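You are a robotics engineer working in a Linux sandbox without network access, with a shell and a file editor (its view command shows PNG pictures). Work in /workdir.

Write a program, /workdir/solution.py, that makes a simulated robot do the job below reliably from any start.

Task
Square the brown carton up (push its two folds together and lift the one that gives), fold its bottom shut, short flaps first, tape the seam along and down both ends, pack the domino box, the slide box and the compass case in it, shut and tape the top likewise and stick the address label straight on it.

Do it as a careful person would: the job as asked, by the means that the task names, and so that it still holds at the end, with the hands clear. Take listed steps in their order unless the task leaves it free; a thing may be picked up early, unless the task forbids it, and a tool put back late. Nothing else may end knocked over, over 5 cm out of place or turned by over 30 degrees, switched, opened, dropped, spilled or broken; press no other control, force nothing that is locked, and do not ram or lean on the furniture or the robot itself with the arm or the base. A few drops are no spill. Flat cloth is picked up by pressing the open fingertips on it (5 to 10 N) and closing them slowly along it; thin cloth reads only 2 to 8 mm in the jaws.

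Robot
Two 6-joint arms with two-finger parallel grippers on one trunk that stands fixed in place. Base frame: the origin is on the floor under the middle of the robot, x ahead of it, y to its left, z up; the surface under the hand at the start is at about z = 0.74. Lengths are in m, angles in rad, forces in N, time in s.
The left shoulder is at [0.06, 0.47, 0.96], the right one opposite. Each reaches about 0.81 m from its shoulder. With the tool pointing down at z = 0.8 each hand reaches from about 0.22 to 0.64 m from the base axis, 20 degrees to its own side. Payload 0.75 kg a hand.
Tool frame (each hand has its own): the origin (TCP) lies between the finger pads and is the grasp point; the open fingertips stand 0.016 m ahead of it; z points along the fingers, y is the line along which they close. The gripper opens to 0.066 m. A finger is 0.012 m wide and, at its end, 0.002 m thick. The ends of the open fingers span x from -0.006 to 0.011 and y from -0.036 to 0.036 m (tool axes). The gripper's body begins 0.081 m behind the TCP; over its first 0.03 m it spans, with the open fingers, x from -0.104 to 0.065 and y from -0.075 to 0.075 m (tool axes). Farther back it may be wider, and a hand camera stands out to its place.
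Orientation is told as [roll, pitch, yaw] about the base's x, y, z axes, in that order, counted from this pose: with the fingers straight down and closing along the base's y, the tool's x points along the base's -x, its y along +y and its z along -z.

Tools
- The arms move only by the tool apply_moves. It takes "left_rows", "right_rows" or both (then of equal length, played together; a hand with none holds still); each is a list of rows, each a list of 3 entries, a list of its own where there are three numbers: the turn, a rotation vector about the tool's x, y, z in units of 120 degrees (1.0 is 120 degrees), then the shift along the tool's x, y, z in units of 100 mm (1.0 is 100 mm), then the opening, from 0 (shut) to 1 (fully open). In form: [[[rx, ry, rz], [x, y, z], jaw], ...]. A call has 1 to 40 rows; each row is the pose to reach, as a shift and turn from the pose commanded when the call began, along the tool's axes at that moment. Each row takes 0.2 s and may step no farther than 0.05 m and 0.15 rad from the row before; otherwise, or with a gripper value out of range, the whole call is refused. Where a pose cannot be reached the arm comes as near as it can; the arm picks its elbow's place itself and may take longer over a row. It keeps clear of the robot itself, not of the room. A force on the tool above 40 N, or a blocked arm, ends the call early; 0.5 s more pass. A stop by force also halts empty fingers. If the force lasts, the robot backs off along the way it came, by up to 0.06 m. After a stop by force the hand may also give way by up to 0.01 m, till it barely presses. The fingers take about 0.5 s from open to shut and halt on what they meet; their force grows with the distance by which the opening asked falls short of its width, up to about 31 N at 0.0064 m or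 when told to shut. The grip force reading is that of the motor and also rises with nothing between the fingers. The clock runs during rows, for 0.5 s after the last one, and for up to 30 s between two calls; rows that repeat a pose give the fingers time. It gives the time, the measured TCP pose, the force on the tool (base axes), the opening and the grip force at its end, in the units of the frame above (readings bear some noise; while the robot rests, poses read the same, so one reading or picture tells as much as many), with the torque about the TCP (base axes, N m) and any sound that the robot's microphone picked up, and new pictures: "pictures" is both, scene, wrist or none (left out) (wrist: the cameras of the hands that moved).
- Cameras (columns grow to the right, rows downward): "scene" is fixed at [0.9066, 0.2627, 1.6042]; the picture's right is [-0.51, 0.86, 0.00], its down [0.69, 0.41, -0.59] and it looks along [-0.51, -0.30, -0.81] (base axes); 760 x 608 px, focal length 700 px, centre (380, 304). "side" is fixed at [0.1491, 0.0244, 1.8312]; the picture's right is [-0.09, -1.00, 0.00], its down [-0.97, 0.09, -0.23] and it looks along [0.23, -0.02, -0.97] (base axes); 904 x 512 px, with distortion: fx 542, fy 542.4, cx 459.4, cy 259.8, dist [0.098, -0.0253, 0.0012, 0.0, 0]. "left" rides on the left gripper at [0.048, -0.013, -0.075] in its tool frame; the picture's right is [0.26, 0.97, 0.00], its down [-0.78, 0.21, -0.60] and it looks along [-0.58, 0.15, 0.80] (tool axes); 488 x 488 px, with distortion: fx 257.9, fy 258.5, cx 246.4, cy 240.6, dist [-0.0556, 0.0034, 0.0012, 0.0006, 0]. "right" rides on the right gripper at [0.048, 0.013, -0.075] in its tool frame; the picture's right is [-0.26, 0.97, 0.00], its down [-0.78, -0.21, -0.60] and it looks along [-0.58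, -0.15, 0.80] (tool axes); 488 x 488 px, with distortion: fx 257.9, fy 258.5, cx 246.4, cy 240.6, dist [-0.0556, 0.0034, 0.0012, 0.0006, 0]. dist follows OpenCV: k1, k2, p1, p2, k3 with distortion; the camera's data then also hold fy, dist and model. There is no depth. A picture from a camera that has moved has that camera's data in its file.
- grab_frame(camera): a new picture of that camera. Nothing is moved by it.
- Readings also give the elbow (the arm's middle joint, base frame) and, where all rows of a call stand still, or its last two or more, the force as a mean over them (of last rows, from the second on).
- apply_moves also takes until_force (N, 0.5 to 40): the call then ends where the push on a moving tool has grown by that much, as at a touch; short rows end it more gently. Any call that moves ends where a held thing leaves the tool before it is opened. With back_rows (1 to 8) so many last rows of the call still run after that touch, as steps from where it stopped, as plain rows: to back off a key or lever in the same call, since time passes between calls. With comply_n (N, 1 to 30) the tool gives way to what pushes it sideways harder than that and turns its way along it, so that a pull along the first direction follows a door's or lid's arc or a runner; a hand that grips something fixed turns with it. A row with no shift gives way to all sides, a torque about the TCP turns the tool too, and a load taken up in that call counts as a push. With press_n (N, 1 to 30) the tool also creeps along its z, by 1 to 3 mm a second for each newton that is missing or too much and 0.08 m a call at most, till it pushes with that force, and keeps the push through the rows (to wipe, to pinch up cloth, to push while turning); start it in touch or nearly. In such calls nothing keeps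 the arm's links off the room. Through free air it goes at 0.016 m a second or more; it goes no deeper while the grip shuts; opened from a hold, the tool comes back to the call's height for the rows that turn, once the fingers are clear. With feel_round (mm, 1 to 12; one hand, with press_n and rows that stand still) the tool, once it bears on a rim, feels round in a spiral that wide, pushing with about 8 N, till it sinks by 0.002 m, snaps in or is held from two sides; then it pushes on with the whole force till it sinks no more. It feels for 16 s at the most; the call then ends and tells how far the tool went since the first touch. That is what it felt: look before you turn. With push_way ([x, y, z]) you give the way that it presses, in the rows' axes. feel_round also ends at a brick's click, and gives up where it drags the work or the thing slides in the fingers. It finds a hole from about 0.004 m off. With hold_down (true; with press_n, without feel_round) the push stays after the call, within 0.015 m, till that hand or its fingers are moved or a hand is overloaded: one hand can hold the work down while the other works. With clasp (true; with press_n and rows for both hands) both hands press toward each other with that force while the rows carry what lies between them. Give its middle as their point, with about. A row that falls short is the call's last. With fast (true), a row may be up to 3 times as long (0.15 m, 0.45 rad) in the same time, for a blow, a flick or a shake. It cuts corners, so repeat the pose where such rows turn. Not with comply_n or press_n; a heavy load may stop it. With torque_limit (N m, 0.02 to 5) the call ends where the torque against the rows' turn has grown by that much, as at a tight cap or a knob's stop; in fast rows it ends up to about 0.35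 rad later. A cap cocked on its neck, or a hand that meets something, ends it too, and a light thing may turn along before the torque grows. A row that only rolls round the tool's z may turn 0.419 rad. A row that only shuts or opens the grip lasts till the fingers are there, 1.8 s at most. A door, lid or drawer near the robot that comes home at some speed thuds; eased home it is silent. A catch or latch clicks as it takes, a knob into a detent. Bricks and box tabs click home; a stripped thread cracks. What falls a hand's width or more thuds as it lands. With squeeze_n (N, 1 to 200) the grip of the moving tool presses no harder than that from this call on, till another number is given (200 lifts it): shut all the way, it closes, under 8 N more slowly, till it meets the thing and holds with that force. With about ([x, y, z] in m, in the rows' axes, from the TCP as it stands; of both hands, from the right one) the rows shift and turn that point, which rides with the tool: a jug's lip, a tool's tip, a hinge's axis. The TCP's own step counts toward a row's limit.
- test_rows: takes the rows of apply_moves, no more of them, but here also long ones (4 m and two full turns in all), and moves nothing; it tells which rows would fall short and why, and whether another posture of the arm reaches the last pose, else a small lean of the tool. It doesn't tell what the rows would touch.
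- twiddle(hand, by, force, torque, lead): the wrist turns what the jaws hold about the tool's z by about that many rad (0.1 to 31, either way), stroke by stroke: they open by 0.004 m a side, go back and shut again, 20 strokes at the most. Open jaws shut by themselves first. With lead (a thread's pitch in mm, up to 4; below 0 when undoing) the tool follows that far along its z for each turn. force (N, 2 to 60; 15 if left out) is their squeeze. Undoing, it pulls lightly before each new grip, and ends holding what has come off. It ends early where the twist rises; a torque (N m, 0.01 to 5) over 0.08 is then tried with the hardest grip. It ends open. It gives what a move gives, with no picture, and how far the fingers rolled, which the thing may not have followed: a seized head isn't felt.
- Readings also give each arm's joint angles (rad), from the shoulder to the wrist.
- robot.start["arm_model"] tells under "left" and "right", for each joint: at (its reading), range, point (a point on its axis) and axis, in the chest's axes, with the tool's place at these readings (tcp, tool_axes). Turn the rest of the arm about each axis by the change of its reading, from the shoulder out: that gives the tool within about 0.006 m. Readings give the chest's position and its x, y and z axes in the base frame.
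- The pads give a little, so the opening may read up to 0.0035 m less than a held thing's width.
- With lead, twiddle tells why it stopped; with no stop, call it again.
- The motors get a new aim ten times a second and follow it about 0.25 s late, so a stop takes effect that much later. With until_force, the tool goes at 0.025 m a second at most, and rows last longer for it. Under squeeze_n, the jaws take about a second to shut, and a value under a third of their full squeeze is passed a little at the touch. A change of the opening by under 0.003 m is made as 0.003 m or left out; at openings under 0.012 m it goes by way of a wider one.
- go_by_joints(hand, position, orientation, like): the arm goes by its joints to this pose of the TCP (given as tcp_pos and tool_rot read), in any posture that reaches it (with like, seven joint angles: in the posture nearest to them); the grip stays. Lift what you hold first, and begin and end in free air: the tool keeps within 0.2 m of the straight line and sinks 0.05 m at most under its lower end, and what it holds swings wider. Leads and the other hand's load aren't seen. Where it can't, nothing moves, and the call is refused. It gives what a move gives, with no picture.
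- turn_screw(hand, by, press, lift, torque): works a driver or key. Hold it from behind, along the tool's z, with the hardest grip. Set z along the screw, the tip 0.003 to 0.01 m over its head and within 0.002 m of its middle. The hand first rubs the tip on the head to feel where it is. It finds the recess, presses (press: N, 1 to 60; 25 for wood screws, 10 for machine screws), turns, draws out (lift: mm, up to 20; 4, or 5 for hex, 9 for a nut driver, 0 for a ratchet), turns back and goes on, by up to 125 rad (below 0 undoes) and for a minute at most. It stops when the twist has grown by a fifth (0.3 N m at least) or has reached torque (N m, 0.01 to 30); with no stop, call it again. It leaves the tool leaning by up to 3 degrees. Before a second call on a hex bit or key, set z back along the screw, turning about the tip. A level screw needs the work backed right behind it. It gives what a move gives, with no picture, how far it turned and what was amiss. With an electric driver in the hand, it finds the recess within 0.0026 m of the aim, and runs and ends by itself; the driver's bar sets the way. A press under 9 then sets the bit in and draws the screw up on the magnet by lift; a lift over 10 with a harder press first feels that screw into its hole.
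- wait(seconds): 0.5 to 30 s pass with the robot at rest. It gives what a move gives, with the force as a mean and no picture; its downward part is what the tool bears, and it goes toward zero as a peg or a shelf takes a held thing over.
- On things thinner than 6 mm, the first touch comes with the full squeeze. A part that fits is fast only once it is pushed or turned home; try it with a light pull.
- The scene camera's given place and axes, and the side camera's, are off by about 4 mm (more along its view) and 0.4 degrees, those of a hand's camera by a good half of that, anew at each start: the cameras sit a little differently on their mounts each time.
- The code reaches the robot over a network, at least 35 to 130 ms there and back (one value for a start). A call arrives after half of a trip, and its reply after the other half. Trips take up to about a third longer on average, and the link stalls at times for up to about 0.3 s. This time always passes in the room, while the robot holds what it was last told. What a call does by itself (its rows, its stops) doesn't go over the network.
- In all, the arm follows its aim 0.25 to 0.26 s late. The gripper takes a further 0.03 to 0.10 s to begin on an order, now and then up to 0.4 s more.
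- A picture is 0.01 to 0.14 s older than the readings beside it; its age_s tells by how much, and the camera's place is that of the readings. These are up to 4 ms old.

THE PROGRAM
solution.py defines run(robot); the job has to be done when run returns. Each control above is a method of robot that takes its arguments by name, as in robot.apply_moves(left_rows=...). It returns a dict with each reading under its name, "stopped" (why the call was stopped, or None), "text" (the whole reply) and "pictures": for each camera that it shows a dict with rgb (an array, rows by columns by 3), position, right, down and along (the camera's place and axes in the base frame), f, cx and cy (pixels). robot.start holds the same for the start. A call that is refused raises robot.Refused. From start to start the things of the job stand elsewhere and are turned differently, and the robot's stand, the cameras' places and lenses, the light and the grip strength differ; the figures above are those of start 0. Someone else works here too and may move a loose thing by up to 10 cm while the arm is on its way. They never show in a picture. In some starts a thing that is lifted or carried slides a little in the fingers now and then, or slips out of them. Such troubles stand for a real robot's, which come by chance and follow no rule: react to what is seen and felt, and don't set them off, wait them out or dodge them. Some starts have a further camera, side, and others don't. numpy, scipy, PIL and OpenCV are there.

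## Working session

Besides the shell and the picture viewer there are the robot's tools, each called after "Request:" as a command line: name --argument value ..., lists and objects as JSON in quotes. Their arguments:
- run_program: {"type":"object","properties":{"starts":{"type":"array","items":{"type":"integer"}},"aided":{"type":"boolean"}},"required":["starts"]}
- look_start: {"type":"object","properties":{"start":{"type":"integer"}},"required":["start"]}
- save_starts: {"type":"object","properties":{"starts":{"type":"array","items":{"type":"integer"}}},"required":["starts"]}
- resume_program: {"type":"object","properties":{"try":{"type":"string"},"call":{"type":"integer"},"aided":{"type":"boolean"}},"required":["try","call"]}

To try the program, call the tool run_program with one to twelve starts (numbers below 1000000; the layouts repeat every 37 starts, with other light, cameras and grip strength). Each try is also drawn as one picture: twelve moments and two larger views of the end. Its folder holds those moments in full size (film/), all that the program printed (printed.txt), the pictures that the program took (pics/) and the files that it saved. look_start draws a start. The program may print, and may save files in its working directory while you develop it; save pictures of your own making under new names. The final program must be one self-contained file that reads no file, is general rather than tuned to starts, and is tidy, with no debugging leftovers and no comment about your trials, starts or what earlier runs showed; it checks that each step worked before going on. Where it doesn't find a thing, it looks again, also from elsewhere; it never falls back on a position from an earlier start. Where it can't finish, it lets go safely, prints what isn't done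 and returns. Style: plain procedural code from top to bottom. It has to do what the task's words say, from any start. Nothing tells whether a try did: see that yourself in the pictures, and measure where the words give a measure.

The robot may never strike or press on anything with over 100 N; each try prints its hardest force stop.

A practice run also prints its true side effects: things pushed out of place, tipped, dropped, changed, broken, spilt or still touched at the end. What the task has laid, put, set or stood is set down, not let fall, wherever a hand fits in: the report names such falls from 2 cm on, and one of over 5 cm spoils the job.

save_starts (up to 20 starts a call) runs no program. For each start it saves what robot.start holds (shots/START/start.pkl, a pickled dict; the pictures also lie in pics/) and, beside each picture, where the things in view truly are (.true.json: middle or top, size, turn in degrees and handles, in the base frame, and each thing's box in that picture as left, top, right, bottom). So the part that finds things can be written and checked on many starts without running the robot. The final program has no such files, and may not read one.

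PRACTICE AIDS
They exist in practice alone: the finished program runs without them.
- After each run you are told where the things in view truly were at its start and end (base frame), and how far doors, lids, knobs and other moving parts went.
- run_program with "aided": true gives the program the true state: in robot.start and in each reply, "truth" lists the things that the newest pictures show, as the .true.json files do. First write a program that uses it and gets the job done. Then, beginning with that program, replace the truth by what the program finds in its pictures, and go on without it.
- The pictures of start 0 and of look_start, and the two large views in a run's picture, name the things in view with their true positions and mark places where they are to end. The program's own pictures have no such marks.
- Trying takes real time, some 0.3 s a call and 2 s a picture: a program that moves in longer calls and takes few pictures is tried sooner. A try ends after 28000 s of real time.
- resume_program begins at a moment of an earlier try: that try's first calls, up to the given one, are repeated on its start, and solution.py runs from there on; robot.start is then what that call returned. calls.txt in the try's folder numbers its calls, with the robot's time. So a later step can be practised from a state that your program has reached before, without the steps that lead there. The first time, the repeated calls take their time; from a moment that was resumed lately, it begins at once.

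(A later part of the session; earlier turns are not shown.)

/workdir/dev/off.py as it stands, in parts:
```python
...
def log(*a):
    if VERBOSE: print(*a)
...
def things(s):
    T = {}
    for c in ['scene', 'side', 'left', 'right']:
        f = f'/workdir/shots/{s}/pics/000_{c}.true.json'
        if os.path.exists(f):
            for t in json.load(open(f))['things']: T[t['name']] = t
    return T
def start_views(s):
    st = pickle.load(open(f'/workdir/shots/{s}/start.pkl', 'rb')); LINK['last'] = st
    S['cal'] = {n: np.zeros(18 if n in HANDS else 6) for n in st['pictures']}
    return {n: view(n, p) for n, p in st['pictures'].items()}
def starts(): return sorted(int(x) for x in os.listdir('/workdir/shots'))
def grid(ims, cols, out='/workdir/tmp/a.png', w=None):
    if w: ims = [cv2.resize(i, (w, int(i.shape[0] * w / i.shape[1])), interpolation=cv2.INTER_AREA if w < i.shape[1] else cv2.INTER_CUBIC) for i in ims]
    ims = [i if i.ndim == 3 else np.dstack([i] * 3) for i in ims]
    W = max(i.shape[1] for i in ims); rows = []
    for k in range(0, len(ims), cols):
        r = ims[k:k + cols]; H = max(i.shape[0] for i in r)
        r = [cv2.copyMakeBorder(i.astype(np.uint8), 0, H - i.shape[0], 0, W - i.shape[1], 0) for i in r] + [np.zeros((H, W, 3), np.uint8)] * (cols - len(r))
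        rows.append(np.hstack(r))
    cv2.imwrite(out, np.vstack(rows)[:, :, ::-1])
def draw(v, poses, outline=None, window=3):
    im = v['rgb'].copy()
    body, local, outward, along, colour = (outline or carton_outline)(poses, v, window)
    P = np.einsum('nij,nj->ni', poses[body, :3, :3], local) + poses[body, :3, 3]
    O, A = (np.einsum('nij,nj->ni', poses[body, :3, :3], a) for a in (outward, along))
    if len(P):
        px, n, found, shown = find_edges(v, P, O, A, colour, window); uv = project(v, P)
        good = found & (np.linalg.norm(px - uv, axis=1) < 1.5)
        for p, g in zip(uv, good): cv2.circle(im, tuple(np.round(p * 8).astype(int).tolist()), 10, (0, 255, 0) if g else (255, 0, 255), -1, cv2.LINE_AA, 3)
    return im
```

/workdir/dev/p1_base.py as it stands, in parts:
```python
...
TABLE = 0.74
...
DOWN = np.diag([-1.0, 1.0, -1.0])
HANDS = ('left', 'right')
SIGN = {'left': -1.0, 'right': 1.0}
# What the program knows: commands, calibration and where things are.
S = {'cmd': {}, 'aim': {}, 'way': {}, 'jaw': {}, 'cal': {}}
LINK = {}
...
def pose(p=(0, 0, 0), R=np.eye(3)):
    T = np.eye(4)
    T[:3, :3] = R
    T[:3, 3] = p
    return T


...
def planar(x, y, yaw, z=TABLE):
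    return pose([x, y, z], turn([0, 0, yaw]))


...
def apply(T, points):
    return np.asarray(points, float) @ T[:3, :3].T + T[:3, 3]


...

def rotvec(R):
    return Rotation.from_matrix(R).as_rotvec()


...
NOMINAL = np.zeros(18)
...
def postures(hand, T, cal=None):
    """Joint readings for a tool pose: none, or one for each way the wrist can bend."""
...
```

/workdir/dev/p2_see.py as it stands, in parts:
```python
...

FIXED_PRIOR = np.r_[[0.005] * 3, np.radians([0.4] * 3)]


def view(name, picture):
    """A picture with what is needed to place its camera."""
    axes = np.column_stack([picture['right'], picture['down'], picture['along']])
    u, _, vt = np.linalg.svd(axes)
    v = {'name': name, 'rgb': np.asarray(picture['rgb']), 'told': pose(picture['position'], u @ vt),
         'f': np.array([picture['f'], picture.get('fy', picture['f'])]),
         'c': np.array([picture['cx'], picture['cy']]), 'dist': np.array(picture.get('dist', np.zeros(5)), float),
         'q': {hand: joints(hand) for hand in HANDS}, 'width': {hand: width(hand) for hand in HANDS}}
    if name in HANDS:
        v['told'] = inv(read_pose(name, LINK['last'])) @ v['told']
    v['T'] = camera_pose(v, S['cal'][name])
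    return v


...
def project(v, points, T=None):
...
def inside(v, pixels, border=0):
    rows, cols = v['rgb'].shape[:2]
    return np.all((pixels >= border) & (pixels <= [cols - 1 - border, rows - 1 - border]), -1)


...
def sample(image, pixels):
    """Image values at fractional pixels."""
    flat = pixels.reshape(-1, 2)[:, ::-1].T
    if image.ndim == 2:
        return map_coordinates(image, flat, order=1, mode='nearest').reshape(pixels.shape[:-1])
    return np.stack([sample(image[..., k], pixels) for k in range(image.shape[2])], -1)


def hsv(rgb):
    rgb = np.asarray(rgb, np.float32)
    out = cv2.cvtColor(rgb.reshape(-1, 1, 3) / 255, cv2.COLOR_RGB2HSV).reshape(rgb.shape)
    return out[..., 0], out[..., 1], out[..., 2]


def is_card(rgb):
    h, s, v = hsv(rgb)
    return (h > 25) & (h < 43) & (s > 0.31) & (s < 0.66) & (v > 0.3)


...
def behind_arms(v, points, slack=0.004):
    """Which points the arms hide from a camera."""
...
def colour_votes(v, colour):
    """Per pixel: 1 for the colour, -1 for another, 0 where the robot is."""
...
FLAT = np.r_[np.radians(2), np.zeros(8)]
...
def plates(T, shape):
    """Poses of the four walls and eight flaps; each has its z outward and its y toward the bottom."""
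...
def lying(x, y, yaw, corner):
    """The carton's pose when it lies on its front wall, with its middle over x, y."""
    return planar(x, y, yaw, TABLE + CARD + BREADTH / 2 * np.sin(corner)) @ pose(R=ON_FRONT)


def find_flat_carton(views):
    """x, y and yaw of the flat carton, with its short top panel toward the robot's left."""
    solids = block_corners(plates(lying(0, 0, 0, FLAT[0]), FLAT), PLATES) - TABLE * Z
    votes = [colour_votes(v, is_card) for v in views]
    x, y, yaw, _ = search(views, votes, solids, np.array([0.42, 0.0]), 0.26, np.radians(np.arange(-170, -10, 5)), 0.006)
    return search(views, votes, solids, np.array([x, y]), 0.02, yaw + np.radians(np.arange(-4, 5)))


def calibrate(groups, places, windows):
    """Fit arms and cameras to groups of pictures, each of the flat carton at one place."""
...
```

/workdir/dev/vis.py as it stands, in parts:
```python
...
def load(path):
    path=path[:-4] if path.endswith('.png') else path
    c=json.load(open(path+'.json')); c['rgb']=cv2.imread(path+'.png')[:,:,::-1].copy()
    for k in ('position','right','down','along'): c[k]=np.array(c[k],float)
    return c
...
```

View /workdir/start0/pics/000_scene.png

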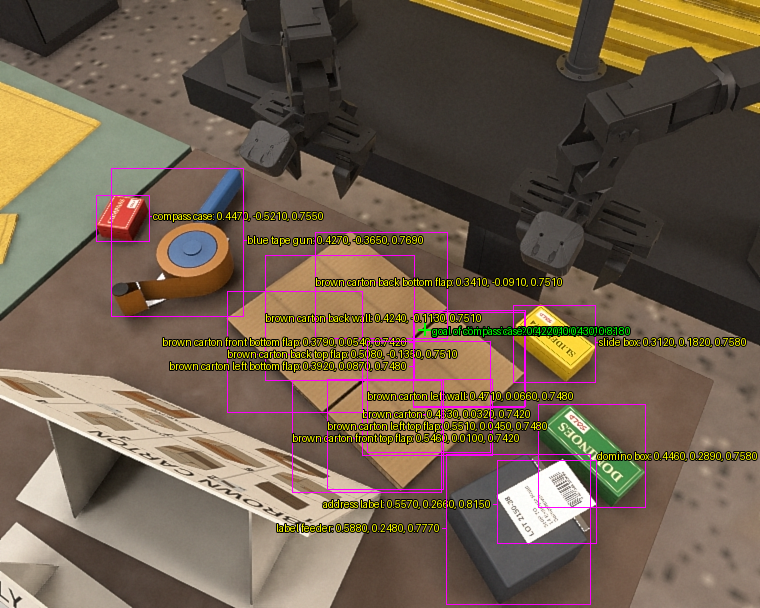

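View /workdir/start0/pics/000_side.png

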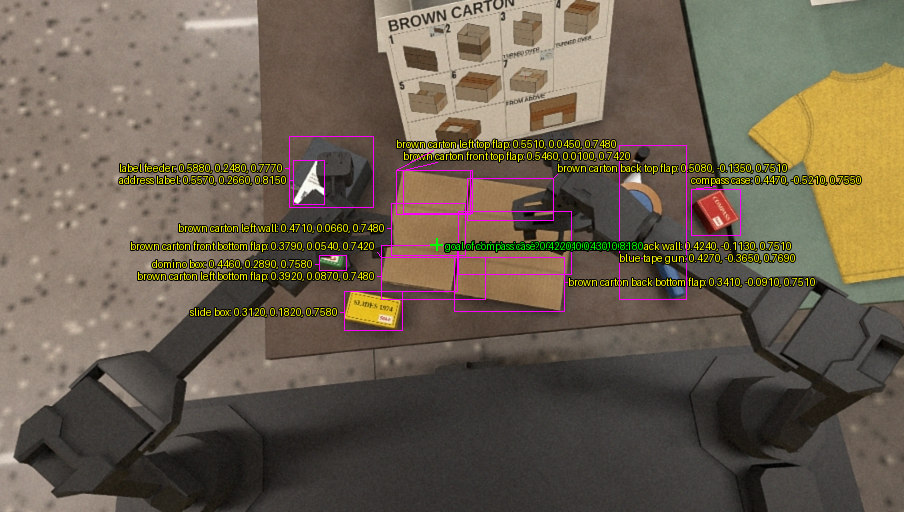

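```bash
cd /workdir; cat dev/lib0.py | head -120; cat dev/e5.py; cat dev/e4.py; ls runs/008_start9 | head -20; python3 -c "
import json
d=json.load(open('/workdir/shots/0/pics/000_scene.true.json'))
for t in d['things']: print(t)
print([k for k in d])
"
```

```text
import numpy as np, cv2, time, json, pickle
from scipy.spatial.transform import Rotation as Rot
np.set_printoptions(precision=4, suppress=True, linewidth=200)
DOWN = np.diag([-1.0, 1.0, -1.0])
S = {'cmd': {}, 'jaw': {}, 'n': 0}
G = {}
def unit(v):
    v = np.asarray(v, float); return v / np.linalg.norm(v)
def rot(axis, deg):
    return Rot.from_rotvec(unit(axis) * np.radians(deg)).as_matrix()
def pose(p, R):
    T = np.eye(4); T[:3, :3] = R; T[:3, 3] = p; return T
def frame(z, y):
    z = unit(z); y = np.asarray(y, float); y = unit(y - z * (y @ z)); return np.column_stack([np.cross(y, z), y, z])
def meas(h, r=None):
    r = r or G['last']
    return pose(r[h + '_tcp_pos'], Rot.from_euler('xyz', r[h + '_tool_rot']).as_matrix() @ DOWN)
def init(robot):
    G['robot'] = robot; G['last'] = robot.start
    for h in ('left', 'right'):
        if h not in S['cmd']:
            S['cmd'][h] = meas(h); S['jaw'][h] = 1.0
def between(A, B, t):
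    rv = Rot.from_matrix(A[:3, :3].T @ B[:3, :3]).as_rotvec()
    return pose(A[:3, 3] + t * (B[:3, 3] - A[:3, 3]), A[:3, :3] @ Rot.from_rotvec(rv * t).as_matrix())
def gap(A, B):
    return np.linalg.norm(A[:3, 3] - B[:3, 3]), Rot.from_matrix(A[:3, :3].T @ B[:3, :3]).magnitude()
def note(r, tag='', hands=('left', 'right')):
    G['last'] = r; S['n'] += 1
    s = '#%d %s t=%.1f' % (S['n'], tag, r['time_s'])
    for h in hands:
        M = meas(h); C = S['cmd'][h]
        s += ' | %s p%s e%s r%s F%s w%.4f' % (h[0], np.round(M[:3, 3], 3), np.round((M[:3, 3] - C[:3, 3]) * 1000, 1), np.round(np.degrees(Rot.from_matrix(M[:3, :3] @ C[:3, :3].T).as_rotvec()), 1), np.round(r[h + '_wrist_force'], 1), r[h + '_width'])
    if r['stopped']: s += ' STOP ' + str(r['stopped'])
    log(s)
    extra = [l for l in r['text'].split('\n') if not l.startswith(('left_', 'right_', 'chest', 'time_s', 'left joints', 'right joints'))]
    if extra: log('    ', extra)
    pickle.dump(S, open('state_%04d.pkl' % S['n'], 'wb'))
def move(left=None, right=None, lj=None, rj=None, step=0.03, turn=0.12, hold=0, tag='', **kw):
    way = {'left': left, 'right': right}; jaw = {'left': lj, 'right': rj}
    hands = [h for h in way if way[h] is not None or jaw[h] is not None]
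    for h in hands:
        if way[h] is None: way[h] = [S['cmd'][h]]
        elif not isinstance(way[h], list): way[h] = [way[h]]
        if jaw[h] is not None: S['jaw'][h] = jaw[h]
    m = max(len(way[h]) for h in hands)
    for h in hands: way[h] = [S['cmd'][h]] + way[h] + [way[h][-1]] * (m - len(way[h]))
    seq = {h: [] for h in hands}
    for k in range(m):
        n = 1
        for h in hands:
            d, a = gap(way[h][k], way[h][k + 1]); n = max(n, int(np.ceil(d / step)), int(np.ceil(a / turn)))
        for h in hands: seq[h] += [between(way[h][k], way[h][k + 1], (i + 1) / n) for i in range(n)]
    for h in hands: seq[h] += [seq[h][-1]] * hold
    N = len(seq[hands[0]])
    pics = kw.pop('pictures', None)
    for i in range(0, N, 40):
        args = dict(kw)
        for h in hands:
            inv = np.linalg.inv(S['cmd'][h]); rows = []
            for T in seq[h][i:i + 40]:
                D = inv @ T
                rows.append([(Rot.from_matrix(D[:3, :3]).as_rotvec() / np.radians(120)).tolist(), (D[:3, 3] * 10).tolist(), float(S['jaw'][h])])
            args[h + '_rows'] = rows
        if pics and i + 40 >= N: args['pictures'] = pics
        r = G['robot'].apply_moves(**args)
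        for h in hands: S['cmd'][h] = meas(h, r) if r['stopped'] else seq[h][i:i + 40][-1]
        note(r, tag, hands)
        if r['stopped']: break
    return r
def grab(cam):
    r = G['robot'].grab_frame(camera=cam); S['n'] += 1
    pickle.dump(S, open('state_%04d.pkl' % S['n'], 'wb'))
    return r
def truth(r):
    t = r.get('truth')
    if isinstance(t, dict) and 'things' in t: t = t['things']
    return {x['name']: x for x in t or []}
def aim(h, at, frm, up):
    """tool pose whose camera at frm looks at the point at"""
    s = 1 if h == 'left' else -1
    C = pose([0.048, -0.013 * s, -0.075], frame([-0.58, 0.15 * s, 0.80], [-0.78, 0.21 * s, -0.60]))
    return pose(frm, frame(np.array(at) - frm, up)) @ np.linalg.inv(C)
def show(r, *names):
    T = truth(r)
    for n, t in T.items():
        if any(k in n for k in names) and 'now' not in t and 'centre' in t: log("     T", n, t['centre'], 'yaw', t['yaw'], 'tilt', t['tilt'], t['foot_top_z'], t.get('handles', ''))
    if 'carton' in names: log("     A", ' '.join('%s=%d' % (''.join(w[0] if w not in ('back',) else 'K' for w in n.split()[2:]), t['now']) for n, t in sorted(T.items()) if 'now' in t))
SIDE = {'left': -1.0, 'right': 1.0}
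LIM = np.array([[-3.054, 3.054], [-1.815, 1.222], [0.035, 3.107], [-3.054, 3.054], [-1.833, 2.199], [-3.054, 3.054]])
def ik(h, T):
    s = SIDE[h]; R = T[:3, :3]
    w = T[:3, 3] - 0.1997 * R[:, 2] - [0.06, -0.47 * s, 0.96]
    a = np.arctan2(w[1], w[0]); r = np.hypot(w[0], w[1]); d = np.linalg.norm(w)
    L1, L2, off = np.hypot(0.3, 0.0595), 0.3, np.arctan2(0.0595, 0.3)
    c = (d * d - L1 * L1 - L2 * L2) / (2 * L1 * L2)
    if abs(c) > 1: return []
    e = np.arccos(c); q2 = np.arctan2(r, w[2]) - np.arctan2(L2 * np.sin(e), L1 + L2 * c) - off; q3 = e + off
    M = (rot([0, 0, 1], np.degrees(a)) @ rot([0, 1, 0], np.degrees(q2 + q3))).T @ R
    b = np.arccos(np.clip(M[2, 2], -1, 1)); out = []
    for k in (1, -1):
        out.append(np.array([s * a, q2, q3, s * np.arctan2(k * M[1, 2], k * M[0, 2]), k * b, s * np.arctan2(k * M[2, 1], -k * M[2, 0])]))
    return out
def margin(q): return np.min(np.minimum(q - LIM[:, 0], LIM[:, 1] - q))
def joints(h, r=None): return np.delete((r or G['last'])[h + '_joint angles'], 2)
def goj(h, T, like=None):
    kw = {} if like is None else {'like': np.insert(like, 2, 0).tolist()}
    r = G['robot'].go_by_joints(hand=h, position=T[:3, 3].tolist(), orientation=Rot.from_matrix(T[:3, :3] @ DOWN).as_euler('xyz').tolist(), **kw)
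    S['cmd'][h] = meas(h, r) if r['stopped'] else T; note(r, 'goj', [h]); return r

def shift(T, d):
    T = T.copy(); T[:3, 3] += d; return T
def tip(p, R):
    return pose(np.array(p) - 0.016 * R[:, 2], R)
Z = np.array([0, 0, 1.0])
def log(*a):
    with open('log.txt', 'a') as f: print(*a, file=f)
def run(robot):
    init(robot)
    c=truth(robot.start)['brown carton']; a=np.radians(c['yaw']); u=np.array([np.cos(a),np.sin(a),0]); v=np.cross(Z,u)
    o=np.array([*c['centre'][:2],0.745])+0.075*u
    rng=np.random.default_rng(1); log=[]
    for h in ('left','right'):
        s=SIDE[h]; other='left' if h=='right' else 'right'
        move(**{other:pose([0.35,0.42*s,1.0],DOWN)})
        n=0
        while n<22:
            p=np.array([rng.uniform(0.3,0.5),-s*rng.uniform(-0.1,0.3),rng.uniform(0.87,1.05)])
            R=rot(Z,rng.uniform(-100,100)+s*45)@rot([0,1,0],rng.uniform(-45,45))@rot([1,0,0],rng.uniform(-35,35))@DOWN
            if rng.random()<0.4: R=R@rot(Z,180)
            T=pose(p,R); q=ik(h,T)
            if not q or margin(q[0])<0.15 or q[0][2]<0.6: continue
            cam=p+R@[0.048,0.013*s,-0.075]; al=R@[-0.58,-0.15*s,0.8]
            if unit(o-cam)@unit(al+0.35*R[:,0])<0.93: continue
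            if (p-0.2*R[:,2])[0]>0.58: continue
            try: goj(h,T,q[0])
            except robot.Refused as e: print(e); continue
            r=move(**{h:T},pictures='wrist'); n+=1
            log.append((h,r['pictures'][h],joints(h),meas(h),T,r[h+'_wrist_force'],r[h+'_ft_torque']))
        goj(h,pose([0.35,-0.42*s,1.0],DOWN),ik(h,pose([0.35,-0.42*s,1.0],DOWN))[0])
    pickle.dump(log,open('calib.pkl','wb'))
def run(robot):
    init(robot)
    P=np.array([0.40,-0.08,0.95])
    L=aim('left',P+[0,0,0.06],P+[0,0.26,0.07],[0,0,1])
    L=pose([0.39,0.12,0.97],frame([0,-np.sin(0.7),-np.cos(0.7)],[1,0,0]))
    print(ik('left',L))
    move(left=L, right=pose(P,DOWN), hold=2); grab('left')
    move(right=pose(P,rot(Z,90)@DOWN), hold=2); grab('left')
    move(rj=0, hold=2); grab('left')
    move(right=pose(P,DOWN), hold=2); grab('left')
    move(right=pose(P,rot(Z,-90)@DOWN), hold=2); grab('left')
    move(right=pose(P+[0,0.05,0.06],frame([0,1,0],[-1,0,0])),rj=1, hold=2); grab('left')
calib.pkl
calls.txt
film
film.png
pics
printed.txt
solution.py
state_0001.pkl
state_0002.pkl
state_0003.pkl
state_0004.pkl
state_0005.pkl
state_0006.pkl
state_0007.pkl
state_0008.pkl
state_0009.pkl
state_0010.pkl
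state_0011.pkl
state_0012.pkl
state_0013.pkl
{'name': 'brown carton', 'centre': [0.463, 0.032, 0.742], 'size': [0.22, 0.096, 0.004], 'yaw': -105.0, 'tilt': 0, 'foot_top_z': [0.74, 0.743], 'box': [362, 379, 492, 455]}
{'name': 'domino box', 'centre': [0.446, 0.289, 0.758], 'size': [0.125, 0.052, 0.036], 'yaw': -109.0, 'tilt': 0, 'foot_top_z': [0.74, 0.776], 'box': [538, 404, 645, 507]}
{'name': 'brown carton inside', 'top': [0.422, 0.043, 0.818], 'size': [0.208, 0.138], 'yaw': -105.0}
{'name': 'slide box', 'centre': [0.312, 0.182, 0.758], 'size': [0.1, 0.055, 0.036], 'yaw': -107.0, 'tilt': 0, 'foot_top_z': [0.74, 0.776], 'box': [513, 305, 595, 382]}
{'name': 'compass case', 'centre': [0.447, -0.521, 0.755], 'size': [0.07, 0.056, 0.03], 'yaw': -160.0, 'tilt': 0, 'foot_top_z': [0.74, 0.77], 'box': [96, 195, 149, 241]}
{'name': 'address label', 'centre': [0.557, 0.266, 0.815], 'size': [0.062, 0.095, 0.0], 'yaw': -120.0, 'tilt': 0, 'foot_top_z': [0.814, 0.816], 'box': [497, 460, 596, 543]}
{'name': 'brown carton back wall', 'centre': [0.424, -0.113, 0.751], 'moves': 'turns', 'axis': [-0.97, 0.25, 0.0], 'pivot': [0.397, -0.219, 0.749], 'now': 178.0, 'shut_open': [90.0, 0.0], 'box': [265, 255, 414, 380]}
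{'name': 'brown carton back bottom flap', 'centre': [0.341, -0.091, 0.751], 'handles': [[0.303, -0.118, 0.751]], 'moves': 'turns', 'axis': [-0.25, -0.97, 0.0], 'pivot': [0.378, -0.101, 0.751], 'now': 0.0, 'shut_open': [90.0, 0.0], 'box': [315, 232, 447, 338]}
{'name': 'brown carton back top flap', 'centre': [0.508, -0.135, 0.751], 'handles': [[0.537, -0.142, 0.751]], 'moves': 'turns', 'axis': [0.25, 0.97, 0.0], 'pivot': [0.471, -0.125, 0.751], 'now': 0.0, 'shut_open': [90.0, 0.0], 'box': [227, 291, 362, 412]}
{'name': 'brown carton left bottom flap', 'centre': [0.392, 0.087, 0.748], 'handles': [[0.357, 0.071, 0.749]], 'moves': 'turns', 'axis': [-0.25, -0.97, 0.03], 'pivot': [0.429, 0.077, 0.748], 'now': 0.0, 'shut_open': [90.0, 0.0], 'box': [413, 312, 524, 407]}
{'name': 'brown carton front bottom flap', 'centre': [0.379, 0.054, 0.742], 'handles': [[0.359, 0.096, 0.742]], 'moves': 'turns', 'axis': [0.25, 0.97, 0.0], 'pivot': [0.416, 0.044, 0.742], 'now': 0.0, 'shut_open': [90.0, 0.0], 'box': [413, 310, 525, 406]}
{'name': 'brown carton left wall', 'centre': [0.471, 0.066, 0.748], 'moves': 'turns', 'axis': [-0.97, 0.25, 0.0], 'pivot': [0.452, -0.006, 0.749], 'now': 2.0, 'shut_open': [90.0, 0.0], 'box': [367, 341, 490, 452]}
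{'name': 'blue tape gun', 'centre': [0.427, -0.365, 0.769], 'size': [0.307, 0.125, 0.058], 'yaw': 11.0, 'tilt': 0, 'foot_top_z': [0.74, 0.798], 'handles': [[0.339, -0.4, 0.769]], 'box': [111, 168, 243, 316]}
{'name': 'label feeder', 'centre': [0.588, 0.248, 0.777], 'size': [0.12, 0.118, 0.075], 'yaw': -120.0, 'tilt': 0, 'foot_top_z': [0.74, 0.815], 'box': [446, 454, 590, 604]}
{'name': 'brown carton front top flap', 'centre': [0.546, 0.01, 0.742], 'handles': [[0.575, 0.003, 0.742]], 'moves': 'turns', 'axis': [-0.25, -0.97, 0.0], 'pivot': [0.509, 0.02, 0.742], 'now': 0.0, 'shut_open': [90.0, 0.0], 'box': [292, 380, 441, 492]}
{'name': 'brown carton left top flap', 'centre': [0.551, 0.045, 0.748], 'handles': [[0.58, 0.038, 0.748]], 'moves': 'turns', 'axis': [0.25, 0.97, -0.03], 'pivot': [0.514, 0.055, 0.748], 'now': 0.0, 'shut_open': [90.0, 0.0], 'box': [327, 379, 443, 489]}
['time_s', 'things']
```

```bash
cd /workdir/dev; cat > t2.py <<'EOF'
exec(open('/workdir/dev/off.py').read())
ims=[]
for s in [14,18,20,23,99999,1,28,40006]:
    V=start_views(s)
    for n in ('side','scene'):
        v=V[n]; m=colour_votes(v,is_card)
        ims.append(cv2.resize(v['rgb'],(380,260))); ims.append(cv2.resize(((m+1)*127).astype(np.uint8),(380,260)))
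grid(ims,4)
EOF
python3 t2.py
```

```text
(no output)
```

View /workdir/tmp/a.png

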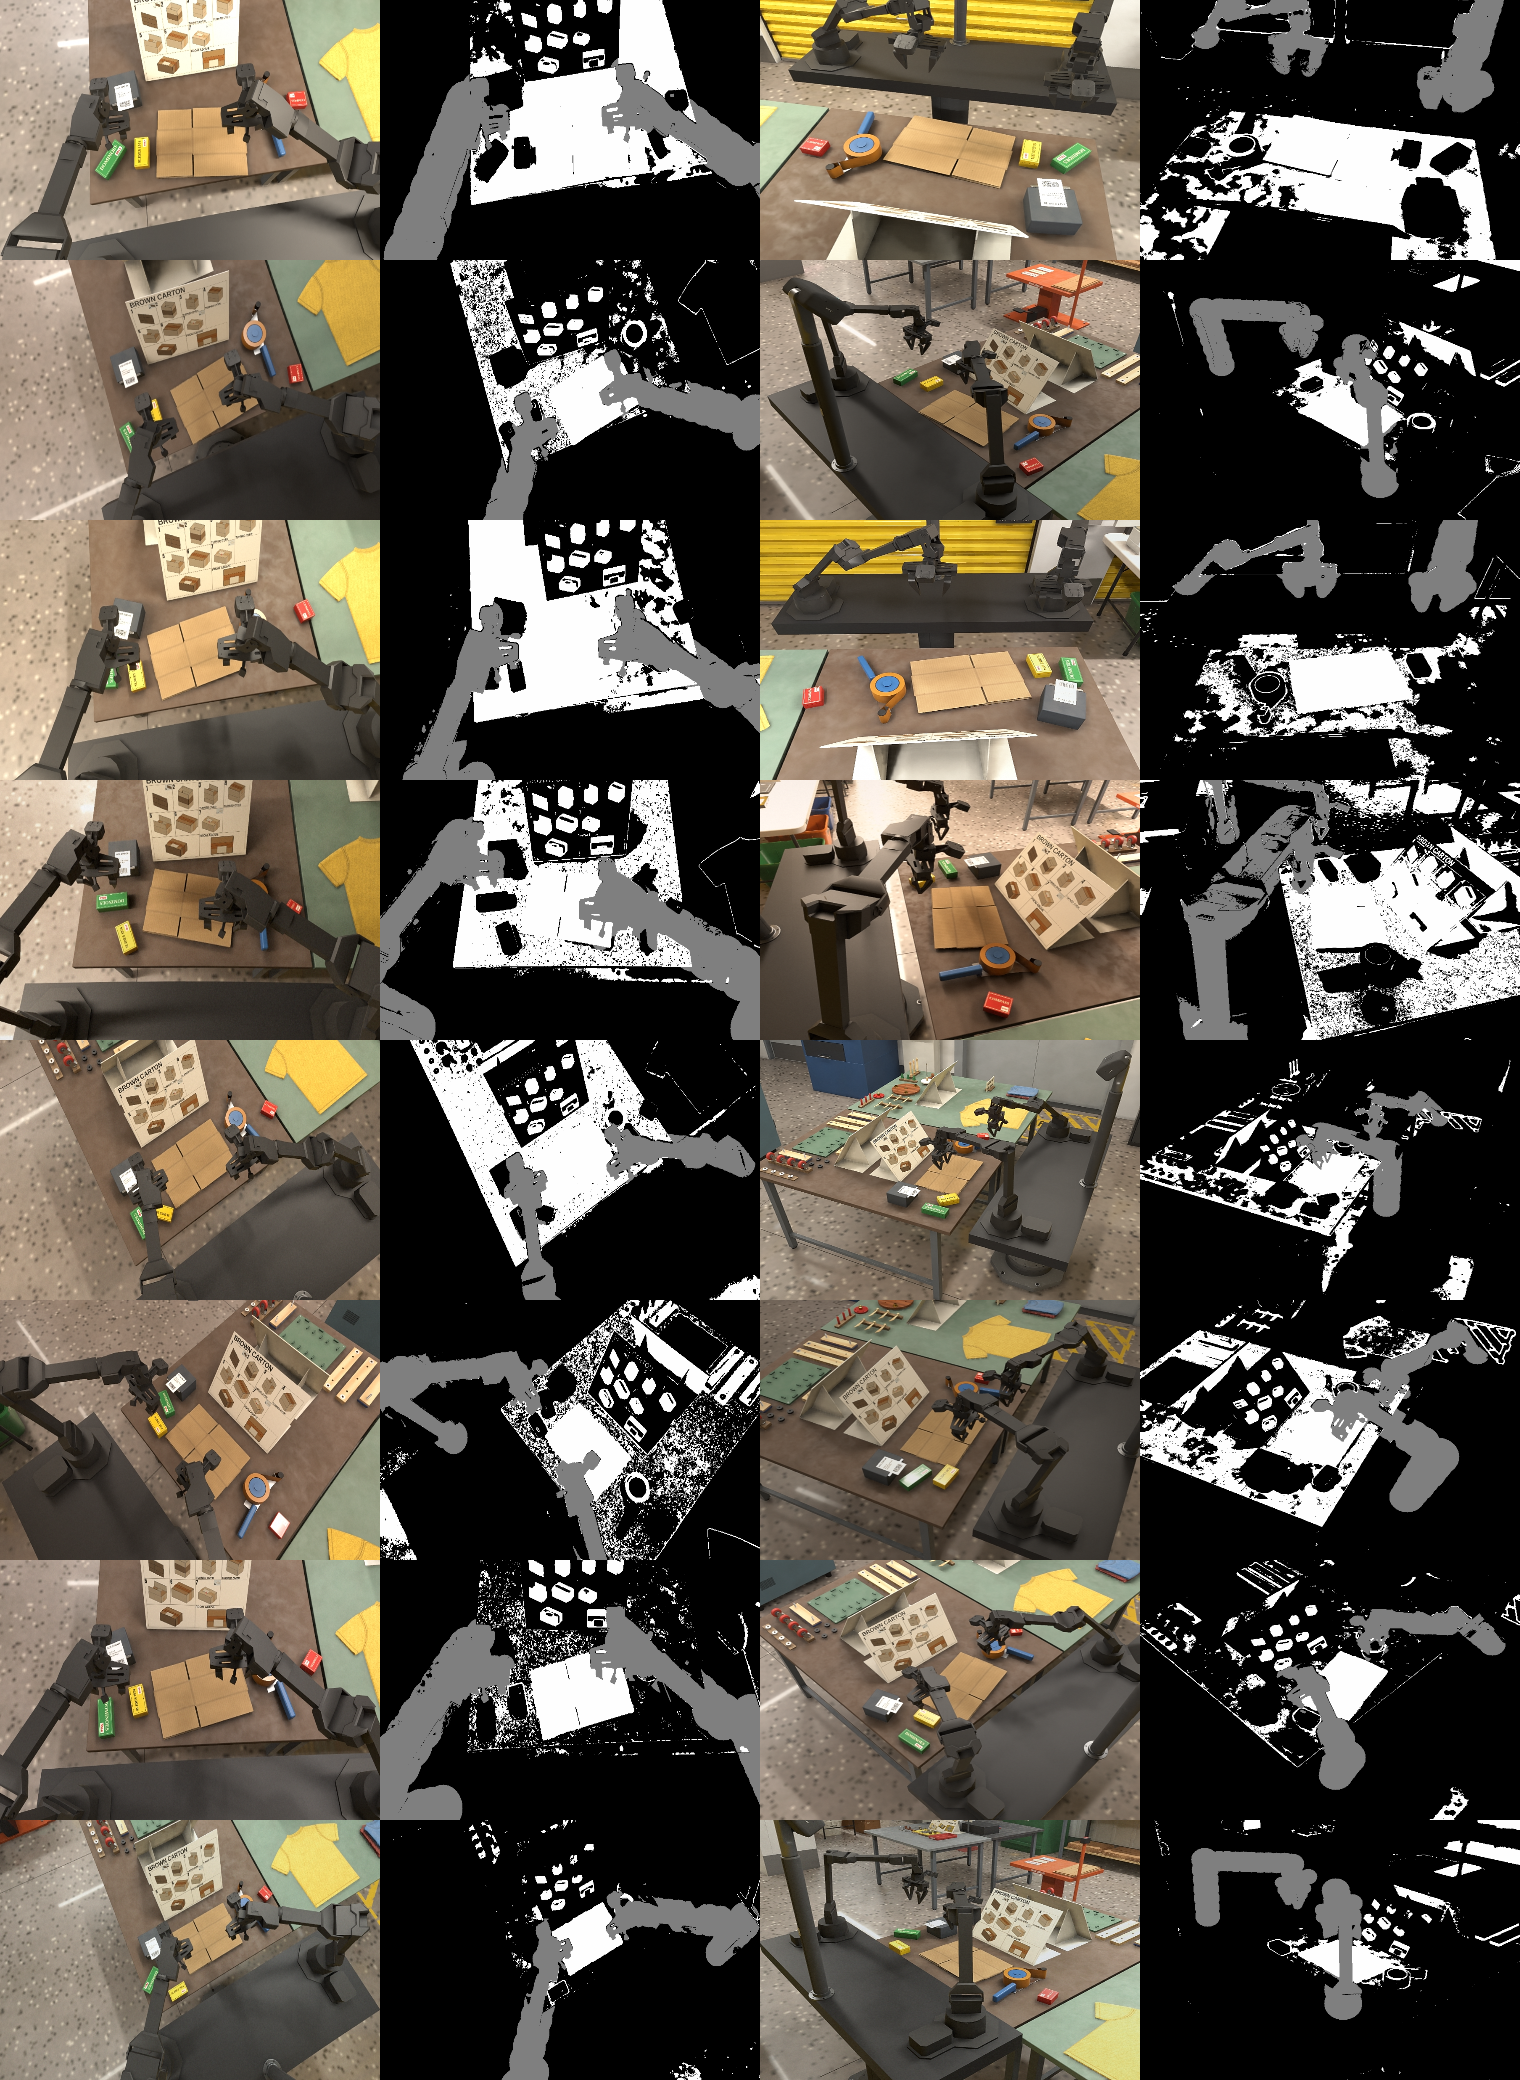

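```bash
cd /workdir/dev; cat > t3.py <<'EOF'
exec(open('/workdir/dev/off.py').read())
rows={}
def med(v,P):
    px=project(v,P); ok=inside(v,px,2)&~behind_arms(v,P,0.02)&((P-v['T'][:3,3])@v['T'][:3,2]>0.03)
    if ok.sum()<10: return None
    return np.median(sample(v['rgb'].astype(float),px[ok]),0)
for s in starts():
    V=start_views(s); T=things(s)
    if 'brown carton' not in T: continue
    c=T['brown carton']; a=np.radians(c['yaw']); F=planar(c['centre'][0]+0.075*np.cos(a),c['centre'][1]+0.075*np.sin(a),a)
    g=np.stack(np.meshgrid(np.linspace(-.15,.15,20),np.linspace(-.1,.1,15),[0.008]),-1).reshape(-1,3)
    t=np.stack(np.meshgrid(np.linspace(0.25,.62,30),np.linspace(-.45,.45,50),[0.74]),-1).reshape(-1,3)
    l=apply(inv(F),t); t=t[(abs(l[:,0])>0.2)|(abs(l[:,1])>0.14)]
    for n,v in V.items():
        cc,tt=med(v,apply(F,g)),med(v,t)
        if cc is None or tt is None: continue
        rows.setdefault(n,[]).append(np.r_[s,cc,tt])
for n,r in rows.items():
    r=np.array(r); L=np.log(r[:,1:4]/r[:,4:7])
    ch=lambda c:np.c_[np.log(c[:,0]/c[:,1]),np.log(c[:,1]/c[:,2]),np.log(c[:,1])]
    print(n,len(r))
    for name,x in (('card',ch(r[:,1:4])),('table',ch(r[:,4:7])),('diff',ch(r[:,1:4])-ch(r[:,4:7]))):
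        print('  ',name,np.percentile(x,[0,10,50,90,100],axis=0).T.round(2).tolist())
EOF
python3 t3.py
```

```text
scene 53
   card [[0.16, 0.19, 0.22, 0.26, 0.34], [0.28, 0.32, 0.36, 0.41, 0.52], [4.69, 4.85, 5.02, 5.18, 5.36]]
   table [[0.07, 0.13, 0.16, 0.21, 0.27], [0.08, 0.12, 0.16, 0.22, 0.3], [4.2, 4.41, 4.59, 4.83, 4.98]]
   diff [[0.01, 0.04, 0.05, 0.08, 0.12], [0.07, 0.16, 0.2, 0.23, 0.26], [0.23, 0.36, 0.4, 0.48, 0.83]]
right 52
   card [[0.13, 0.18, 0.22, 0.26, 0.29], [0.27, 0.31, 0.36, 0.41, 0.48], [4.71, 4.93, 5.05, 5.24, 5.37]]
   table [[0.05, 0.13, 0.17, 0.22, 0.25], [0.08, 0.11, 0.15, 0.22, 0.31], [3.86, 4.52, 4.67, 4.9, 5.05]]
   diff [[-0.01, 0.04, 0.06, 0.08, 0.1], [0.08, 0.19, 0.2, 0.22, 0.23], [0.21, 0.32, 0.38, 0.42, 1.01]]
left 53
   card [[0.14, 0.17, 0.22, 0.26, 0.29], [0.24, 0.31, 0.35, 0.41, 0.46], [4.67, 4.92, 5.06, 5.25, 5.37]]
   table [[-0.05, 0.08, 0.15, 0.18, 0.22], [0.06, 0.13, 0.17, 0.25, 0.44], [4.35, 4.51, 4.65, 4.88, 4.97]]
   diff [[0.01, 0.04, 0.07, 0.12, 0.27], [-0.06, 0.15, 0.18, 0.2, 0.23], [0.21, 0.32, 0.41, 0.47, 0.52]]
side 53
   card [[0.14, 0.19, 0.23, 0.27, 0.32], [0.29, 0.32, 0.38, 0.43, 0.48], [4.73, 4.81, 4.95, 5.12, 5.22]]
   table [[0.07, 0.13, 0.17, 0.22, 0.25], [0.08, 0.1, 0.17, 0.22, 0.25], [4.12, 4.38, 4.55, 4.71, 4.86]]
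   diff [[-0.01, 0.04, 0.06, 0.07, 0.09], [0.13, 0.19, 0.21, 0.24, 0.26], [0.27, 0.35, 0.4, 0.45, 0.78]]
```

```bash
cd /workdir/dev; python3 - <<'EOF'
import re
s=open('p2_see.py').read()
s=s.replace("""'rgb': np.asarray(picture['rgb']), 'told'""","""'rgb': np.asarray(picture['rgb'], np.float32) * S['gain'].get(name, 1), 'told'""")
s=s.replace('''def is_card(rgb):
    h, s, v = hsv(rgb)
    return (h > 25) & (h < 43) & (s > 0.31) & (s < 0.66) & (v > 0.3)
''','''def balance(views, points, colour):
    """Set a camera's colour balance so that most of these points have the given colour."""
    seen = []
    for v in views:
        pixels = project(v, points)
        seen.append(sample(v['rgb'], pixels[inside(v, pixels, 2) & ~behind_arms(v, points, 0.015)]))
    seen = np.vstack(seen)
    if len(seen) < 20:
        return
    tint = np.median((seen + 1) / (seen[:, 1:2] + 1), 0)
    gain = (colour / (tint * np.median(seen[:, 1]))).astype(np.float32)
    S['gain'][views[0]['name']] = S['gain'].get(views[0]['name'], 1) * gain
    for v in views:
        v['rgb'] = v['rgb'] * gain
        v.pop('soft', None)


def is_card(rgb):
    r, g, b = np.moveaxis(np.log(rgb + 1), -1, 0)
    return (r - g > 0.11) & (r - g < 0.36) & (g - b > 0.26) & (g - b < 0.62) & (g > 3.8)
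''')
s=s.replace("FIXED_PRIOR = np.r_[[0.005] * 3, np.radians([0.4] * 3)]","FIXED_PRIOR = np.r_[[0.005] * 3, np.radians([0.4] * 3)]\nTABLE_COLOUR, CARD_COLOUR = np.array([119, 100, 84]), np.array([188, 150, 104])")
s=s.replace('''    votes = [colour_votes(v, is_card) for v in views]
    x, y, yaw, _ = search''','''    for v in views:
        balance([v], lattice((0.25, 0.6), (-0.42, 0.42), TABLE), TABLE_COLOUR)
    votes = [colour_votes(v, is_card) for v in views]
    x, y, yaw, _ = search''')
open('p2_see.py','w').write(s)
s=open('p1_base.py').read()
s=s.replace("'cal': {}}","'cal': {}, 'gain': {}, 'things': {}}")
s=s.replace('''def rotvec(R):''','''def lattice(xs, ys, z, count=24):
    return np.stack(np.meshgrid(np.linspace(*xs, count), np.linspace(*ys, count), [z]), -1).reshape(-1, 3)


def rotvec(R):''')
open('p1_base.py','w').write(s)
s=open('off.py').read()
s=s.replace("    return {n: view","    S['gain'] = {}\n    return {n: view").replace("im = v['rgb'].copy()","im = np.clip(v['rgb'],0,255).astype(np.uint8)").replace("ims = [i if i.ndim == 3","ims = [np.clip(i,0,255) for i in ims]\n    ims = [i if i.ndim == 3")
open('off.py','w').write(s)
EOF
cat > t1.py <<'EOF'
exec(open('/workdir/dev/off.py').read())
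out=[]
for s in starts():
    V=start_views(s); T=things(s); t0=time.time()
    r=find_flat_carton([V['side'],V['scene']]); r2=find_flat_carton([V['scene']])
    if 'brown carton' in T:
        c=T['brown carton']; a=np.radians(c['yaw']); tr=np.array([c['centre'][0]+0.075*np.cos(a),c['centre'][1]+0.075*np.sin(a),a])
        out.append([s,*np.round((r[:3]-tr)*[1000,1000,57.3]),r[3]*100,*np.round((r2[:3]-tr)*[1000,1000,57.3]),r2[3]*100])
out=np.array(out).astype(int)
print(np.percentile(out[:,1:],[0,10,50,90,100],axis=0)); print(out[(abs(out[:,[1,2,5,6]]).max(1)>20)|(abs(out[:,[3,7]]).max(1)>3)])
EOF
python3 t1.py
cat > t4.py <<'EOF'
exec(open('/workdir/dev/off.py').read())
for s,yy in ((9,0.177),(27,0.227)):
    V=start_views(s); place=find_flat_carton([V['side'],V['scene']]); print(place)
    D=pickle.load(open(f'/workdir/runs/008_start{s}/calib.pkl','rb')); views=[V['side'],V['scene']]
    for h in HANDS:
        own=[]
        for (hh,pic,q,M,C,F,tq) in [d for d in D if d[0]==h][:12]:
            o='left' if h=='right' else 'right'
            P=pose([0.35,-0.42*SIGN[o],1.0],DOWN); qo=postures(o,P,NOMINAL)[0]
            LINK['last']={}
            for k,qq,MM in ((h,q,M),(o,qo,P)):
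                LINK['last'].update({k+'_joint angles':np.insert(qq,2,0),k+'_tcp_pos':MM[:3,3],k+'_tool_rot':Rotation.from_matrix(MM[:3,:3]@DOWN).as_euler('xyz'),k+'_width':0.066})
            own.append(view(h,pic))
        balance(own,apply(planar(*place[:3]),lattice((-.14,.14),(-.08,.08),0.008)),CARD_COLOUR); views+=own
    for v in views[:2]: balance([v],apply(planar(*place[:3]),lattice((-.14,.14),(-.08,.08),0.008)),CARD_COLOUR)
    t0=time.time()
    p,spread,counts=calibrate([views],[place[:3]],[40,30,20,10,5,3,3]); print(time.time()-t0)
    print(p,'true',0.45,yy-0.11025-0.075,-np.pi/2); print(counts.T)
    for h in HANDS: print(h,np.degrees(S['cal'][h][:6]),S['cal'][h][6:9]*1000,np.degrees(S['cal'][h][9:12]),S['cal'][h][12:15]*1000,np.degrees(S['cal'][h][15:]))
    print(np.degrees(spread[:6]),spread[-3:])
    P=plates(lying(*p[0],FLAT[0]),FLAT)
    if s==9: grid([draw(v,P) for v in views[:2]+views[2::4]],4,w=440)
EOF
python3 t4.py
```

```text
[[ -10.    -8.    -2.    20.  -188.  -314.   -62.    12. ]
 [  -3.    -4.8   -1.    31.8   -8.   -14.6   -1.    21.6]
 [   0.     2.     0.    75.     2.     0.     0.    81. ]
 [   4.     7.     1.    83.6   81.2   12.8   15.    94.8]
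 [   6.     9.     2.    93.   308.   256.    98.    96. ]]
[[   10     1    -2     0    31   301   156   -62    21]
 [   28    -1     2     1    65    11   -24     1    69]
 [   39     4    -3     1    35    94  -215    27    24]
 [   43     0     4     0    20   308  -312    42    12]
 [  100     1    -1     0    20   223   199    98    20]
 [  201     0     4     0    21   256   180    44    17]
 [ 7777    -4     2     0    21   204   256    62    14]
 [40006     2     9     0    60    30    17     1    68]
 [99999    -2     4     0    30  -188  -314    18    13]]
(np.float64(0.448), np.float64(-0.004), np.float64(-1.5707963267948966), np.float32(0.73287797))
3.099905490875244
[[ 0.4458 -0.0071 -1.5738]] true 0.45 -0.008250000000000007 -1.5707963267948966
[[126 127  74 107  86  61  59  76  56  99  69  73  91  85  88  98  60  73  65  64  82  74  60  75  93  85]
 [139 153  77 113  97  71  63  96  60 104  74  84  99 108  96 101  60  76  73  66  85  74  83  77  98  95]]
left [-0.9517  0.4998 -0.0787  3.5641  0.6482 -0.1244] [0.0198 3.8782 0.9876] [-0.18   -0.3043  0.0001] [-0.4962  1.0882  0.0134] [0.0256 0.0883 0.0731]
right [ 0.1593  0.6018  0.0316 -0.6721  0.0901 -0.4942] [-2.7676  0.4544  0.3737] [-0.0779 -0.3668  0.    ] [-0.0953 -0.4149  0.5471] [0.1156 0.0346 0.0218]
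[0.2621 0.2606 0.2398 0.1479 0.1722 0.2568] [0.0038 0.0041 0.0046]
(np.float64(0.44999999999999996), np.float64(0.048), np.float64(-1.5707963267948966), np.float32(0.7976))
2.851423501968384
[[ 0.4435  0.0451 -1.5727]] true 0.45 0.04175000000000001 -1.5707963267948966
[[141 106  51  99  68  52  62  48  57  34  94  89  55  63  79  71  76  91  72  74  97  47  76  86  57  64]
 [153 120  59 109  95  57  70  60 101  75 100  93  75  71  86  87  80 111  78  85 110  48  81  89  59  69]]
left [-0.2903 -0.1667  0.2467  0.4242  4.0745 -4.8012] [ 9.7497  1.7136 -1.6839] [-0.4435  0.2696  0.    ] [0.7713 3.123  1.415 ] [-0.1267  0.0395  0.0599]
right [-0.38   -0.0058  0.1777  1.0443  0.7949 -4.4945] [-0.7469  0.6488  0.6945] [ 0.1173  0.2325 -0.    ] [-1.0497  2.1784 -2.1015] [0.0299 0.1339 0.0784]
[0.2339 0.2372 0.1855 0.2128 0.2266 0.2582] [0.0036 0.0037 0.0044]
```

View /workdir/tmp/a.png

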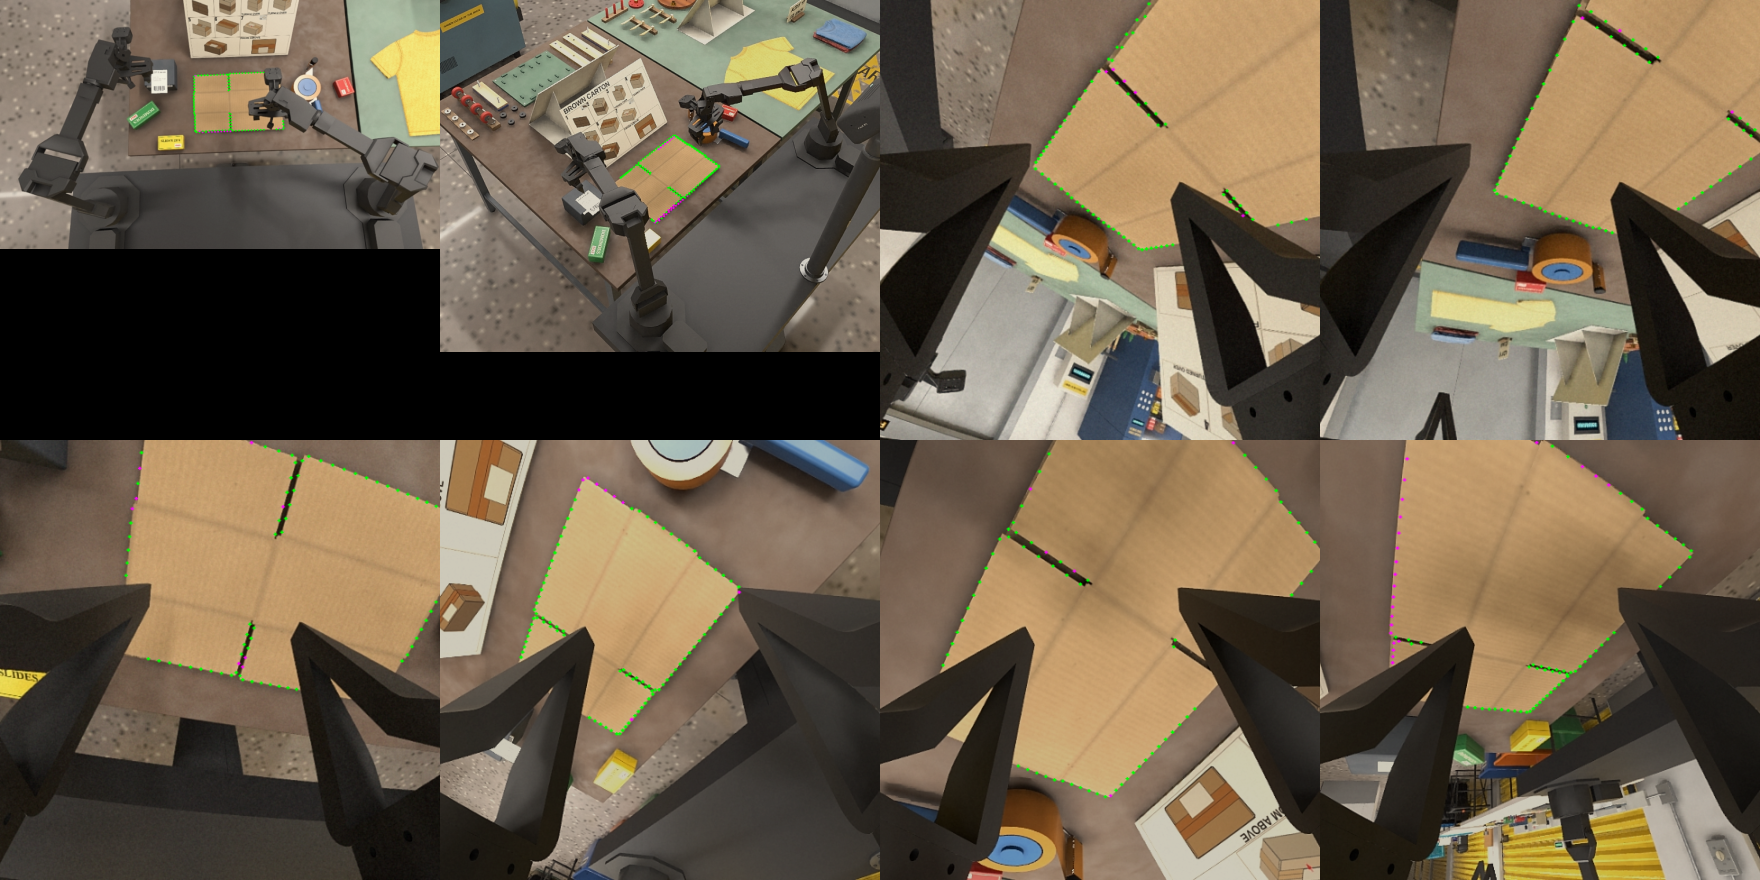

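```bash
cd /workdir/dev; cat > t2.py <<'EOF'
exec(open('/workdir/dev/off.py').read())
ims=[]
for s in [10,43,100,201]:
    V=start_views(s); find_flat_carton([V['side'],V['scene']]); print(S['gain'])
    for n in ('side','scene'):
        v=V[n]; m=colour_votes(v,is_card)
        ims.append(cv2.resize(v['rgb'],(300,200))); ims.append(cv2.resize(((m+1)*127).astype(np.uint8),(300,200)))
grid(ims,4)
EOF
python3 t2.py
```

```text
{'side': array([1.265 , 1.3492, 1.481 ], dtype=float32), 'scene': array([1.199 , 1.2679, 1.513 ], dtype=float32)}
{'side': array([0.8886, 0.8391, 0.7701], dtype=float32), 'scene': array([0.6879, 0.6763, 0.7074], dtype=float32)}
{'side': array([0.9233, 0.9494, 0.9709], dtype=float32), 'scene': array([0.7009, 0.743 , 0.9016], dtype=float32)}
{'side': array([1.2339, 1.2412, 1.2079], dtype=float32), 'scene': array([0.736 , 0.7699, 0.8931], dtype=float32)}
```

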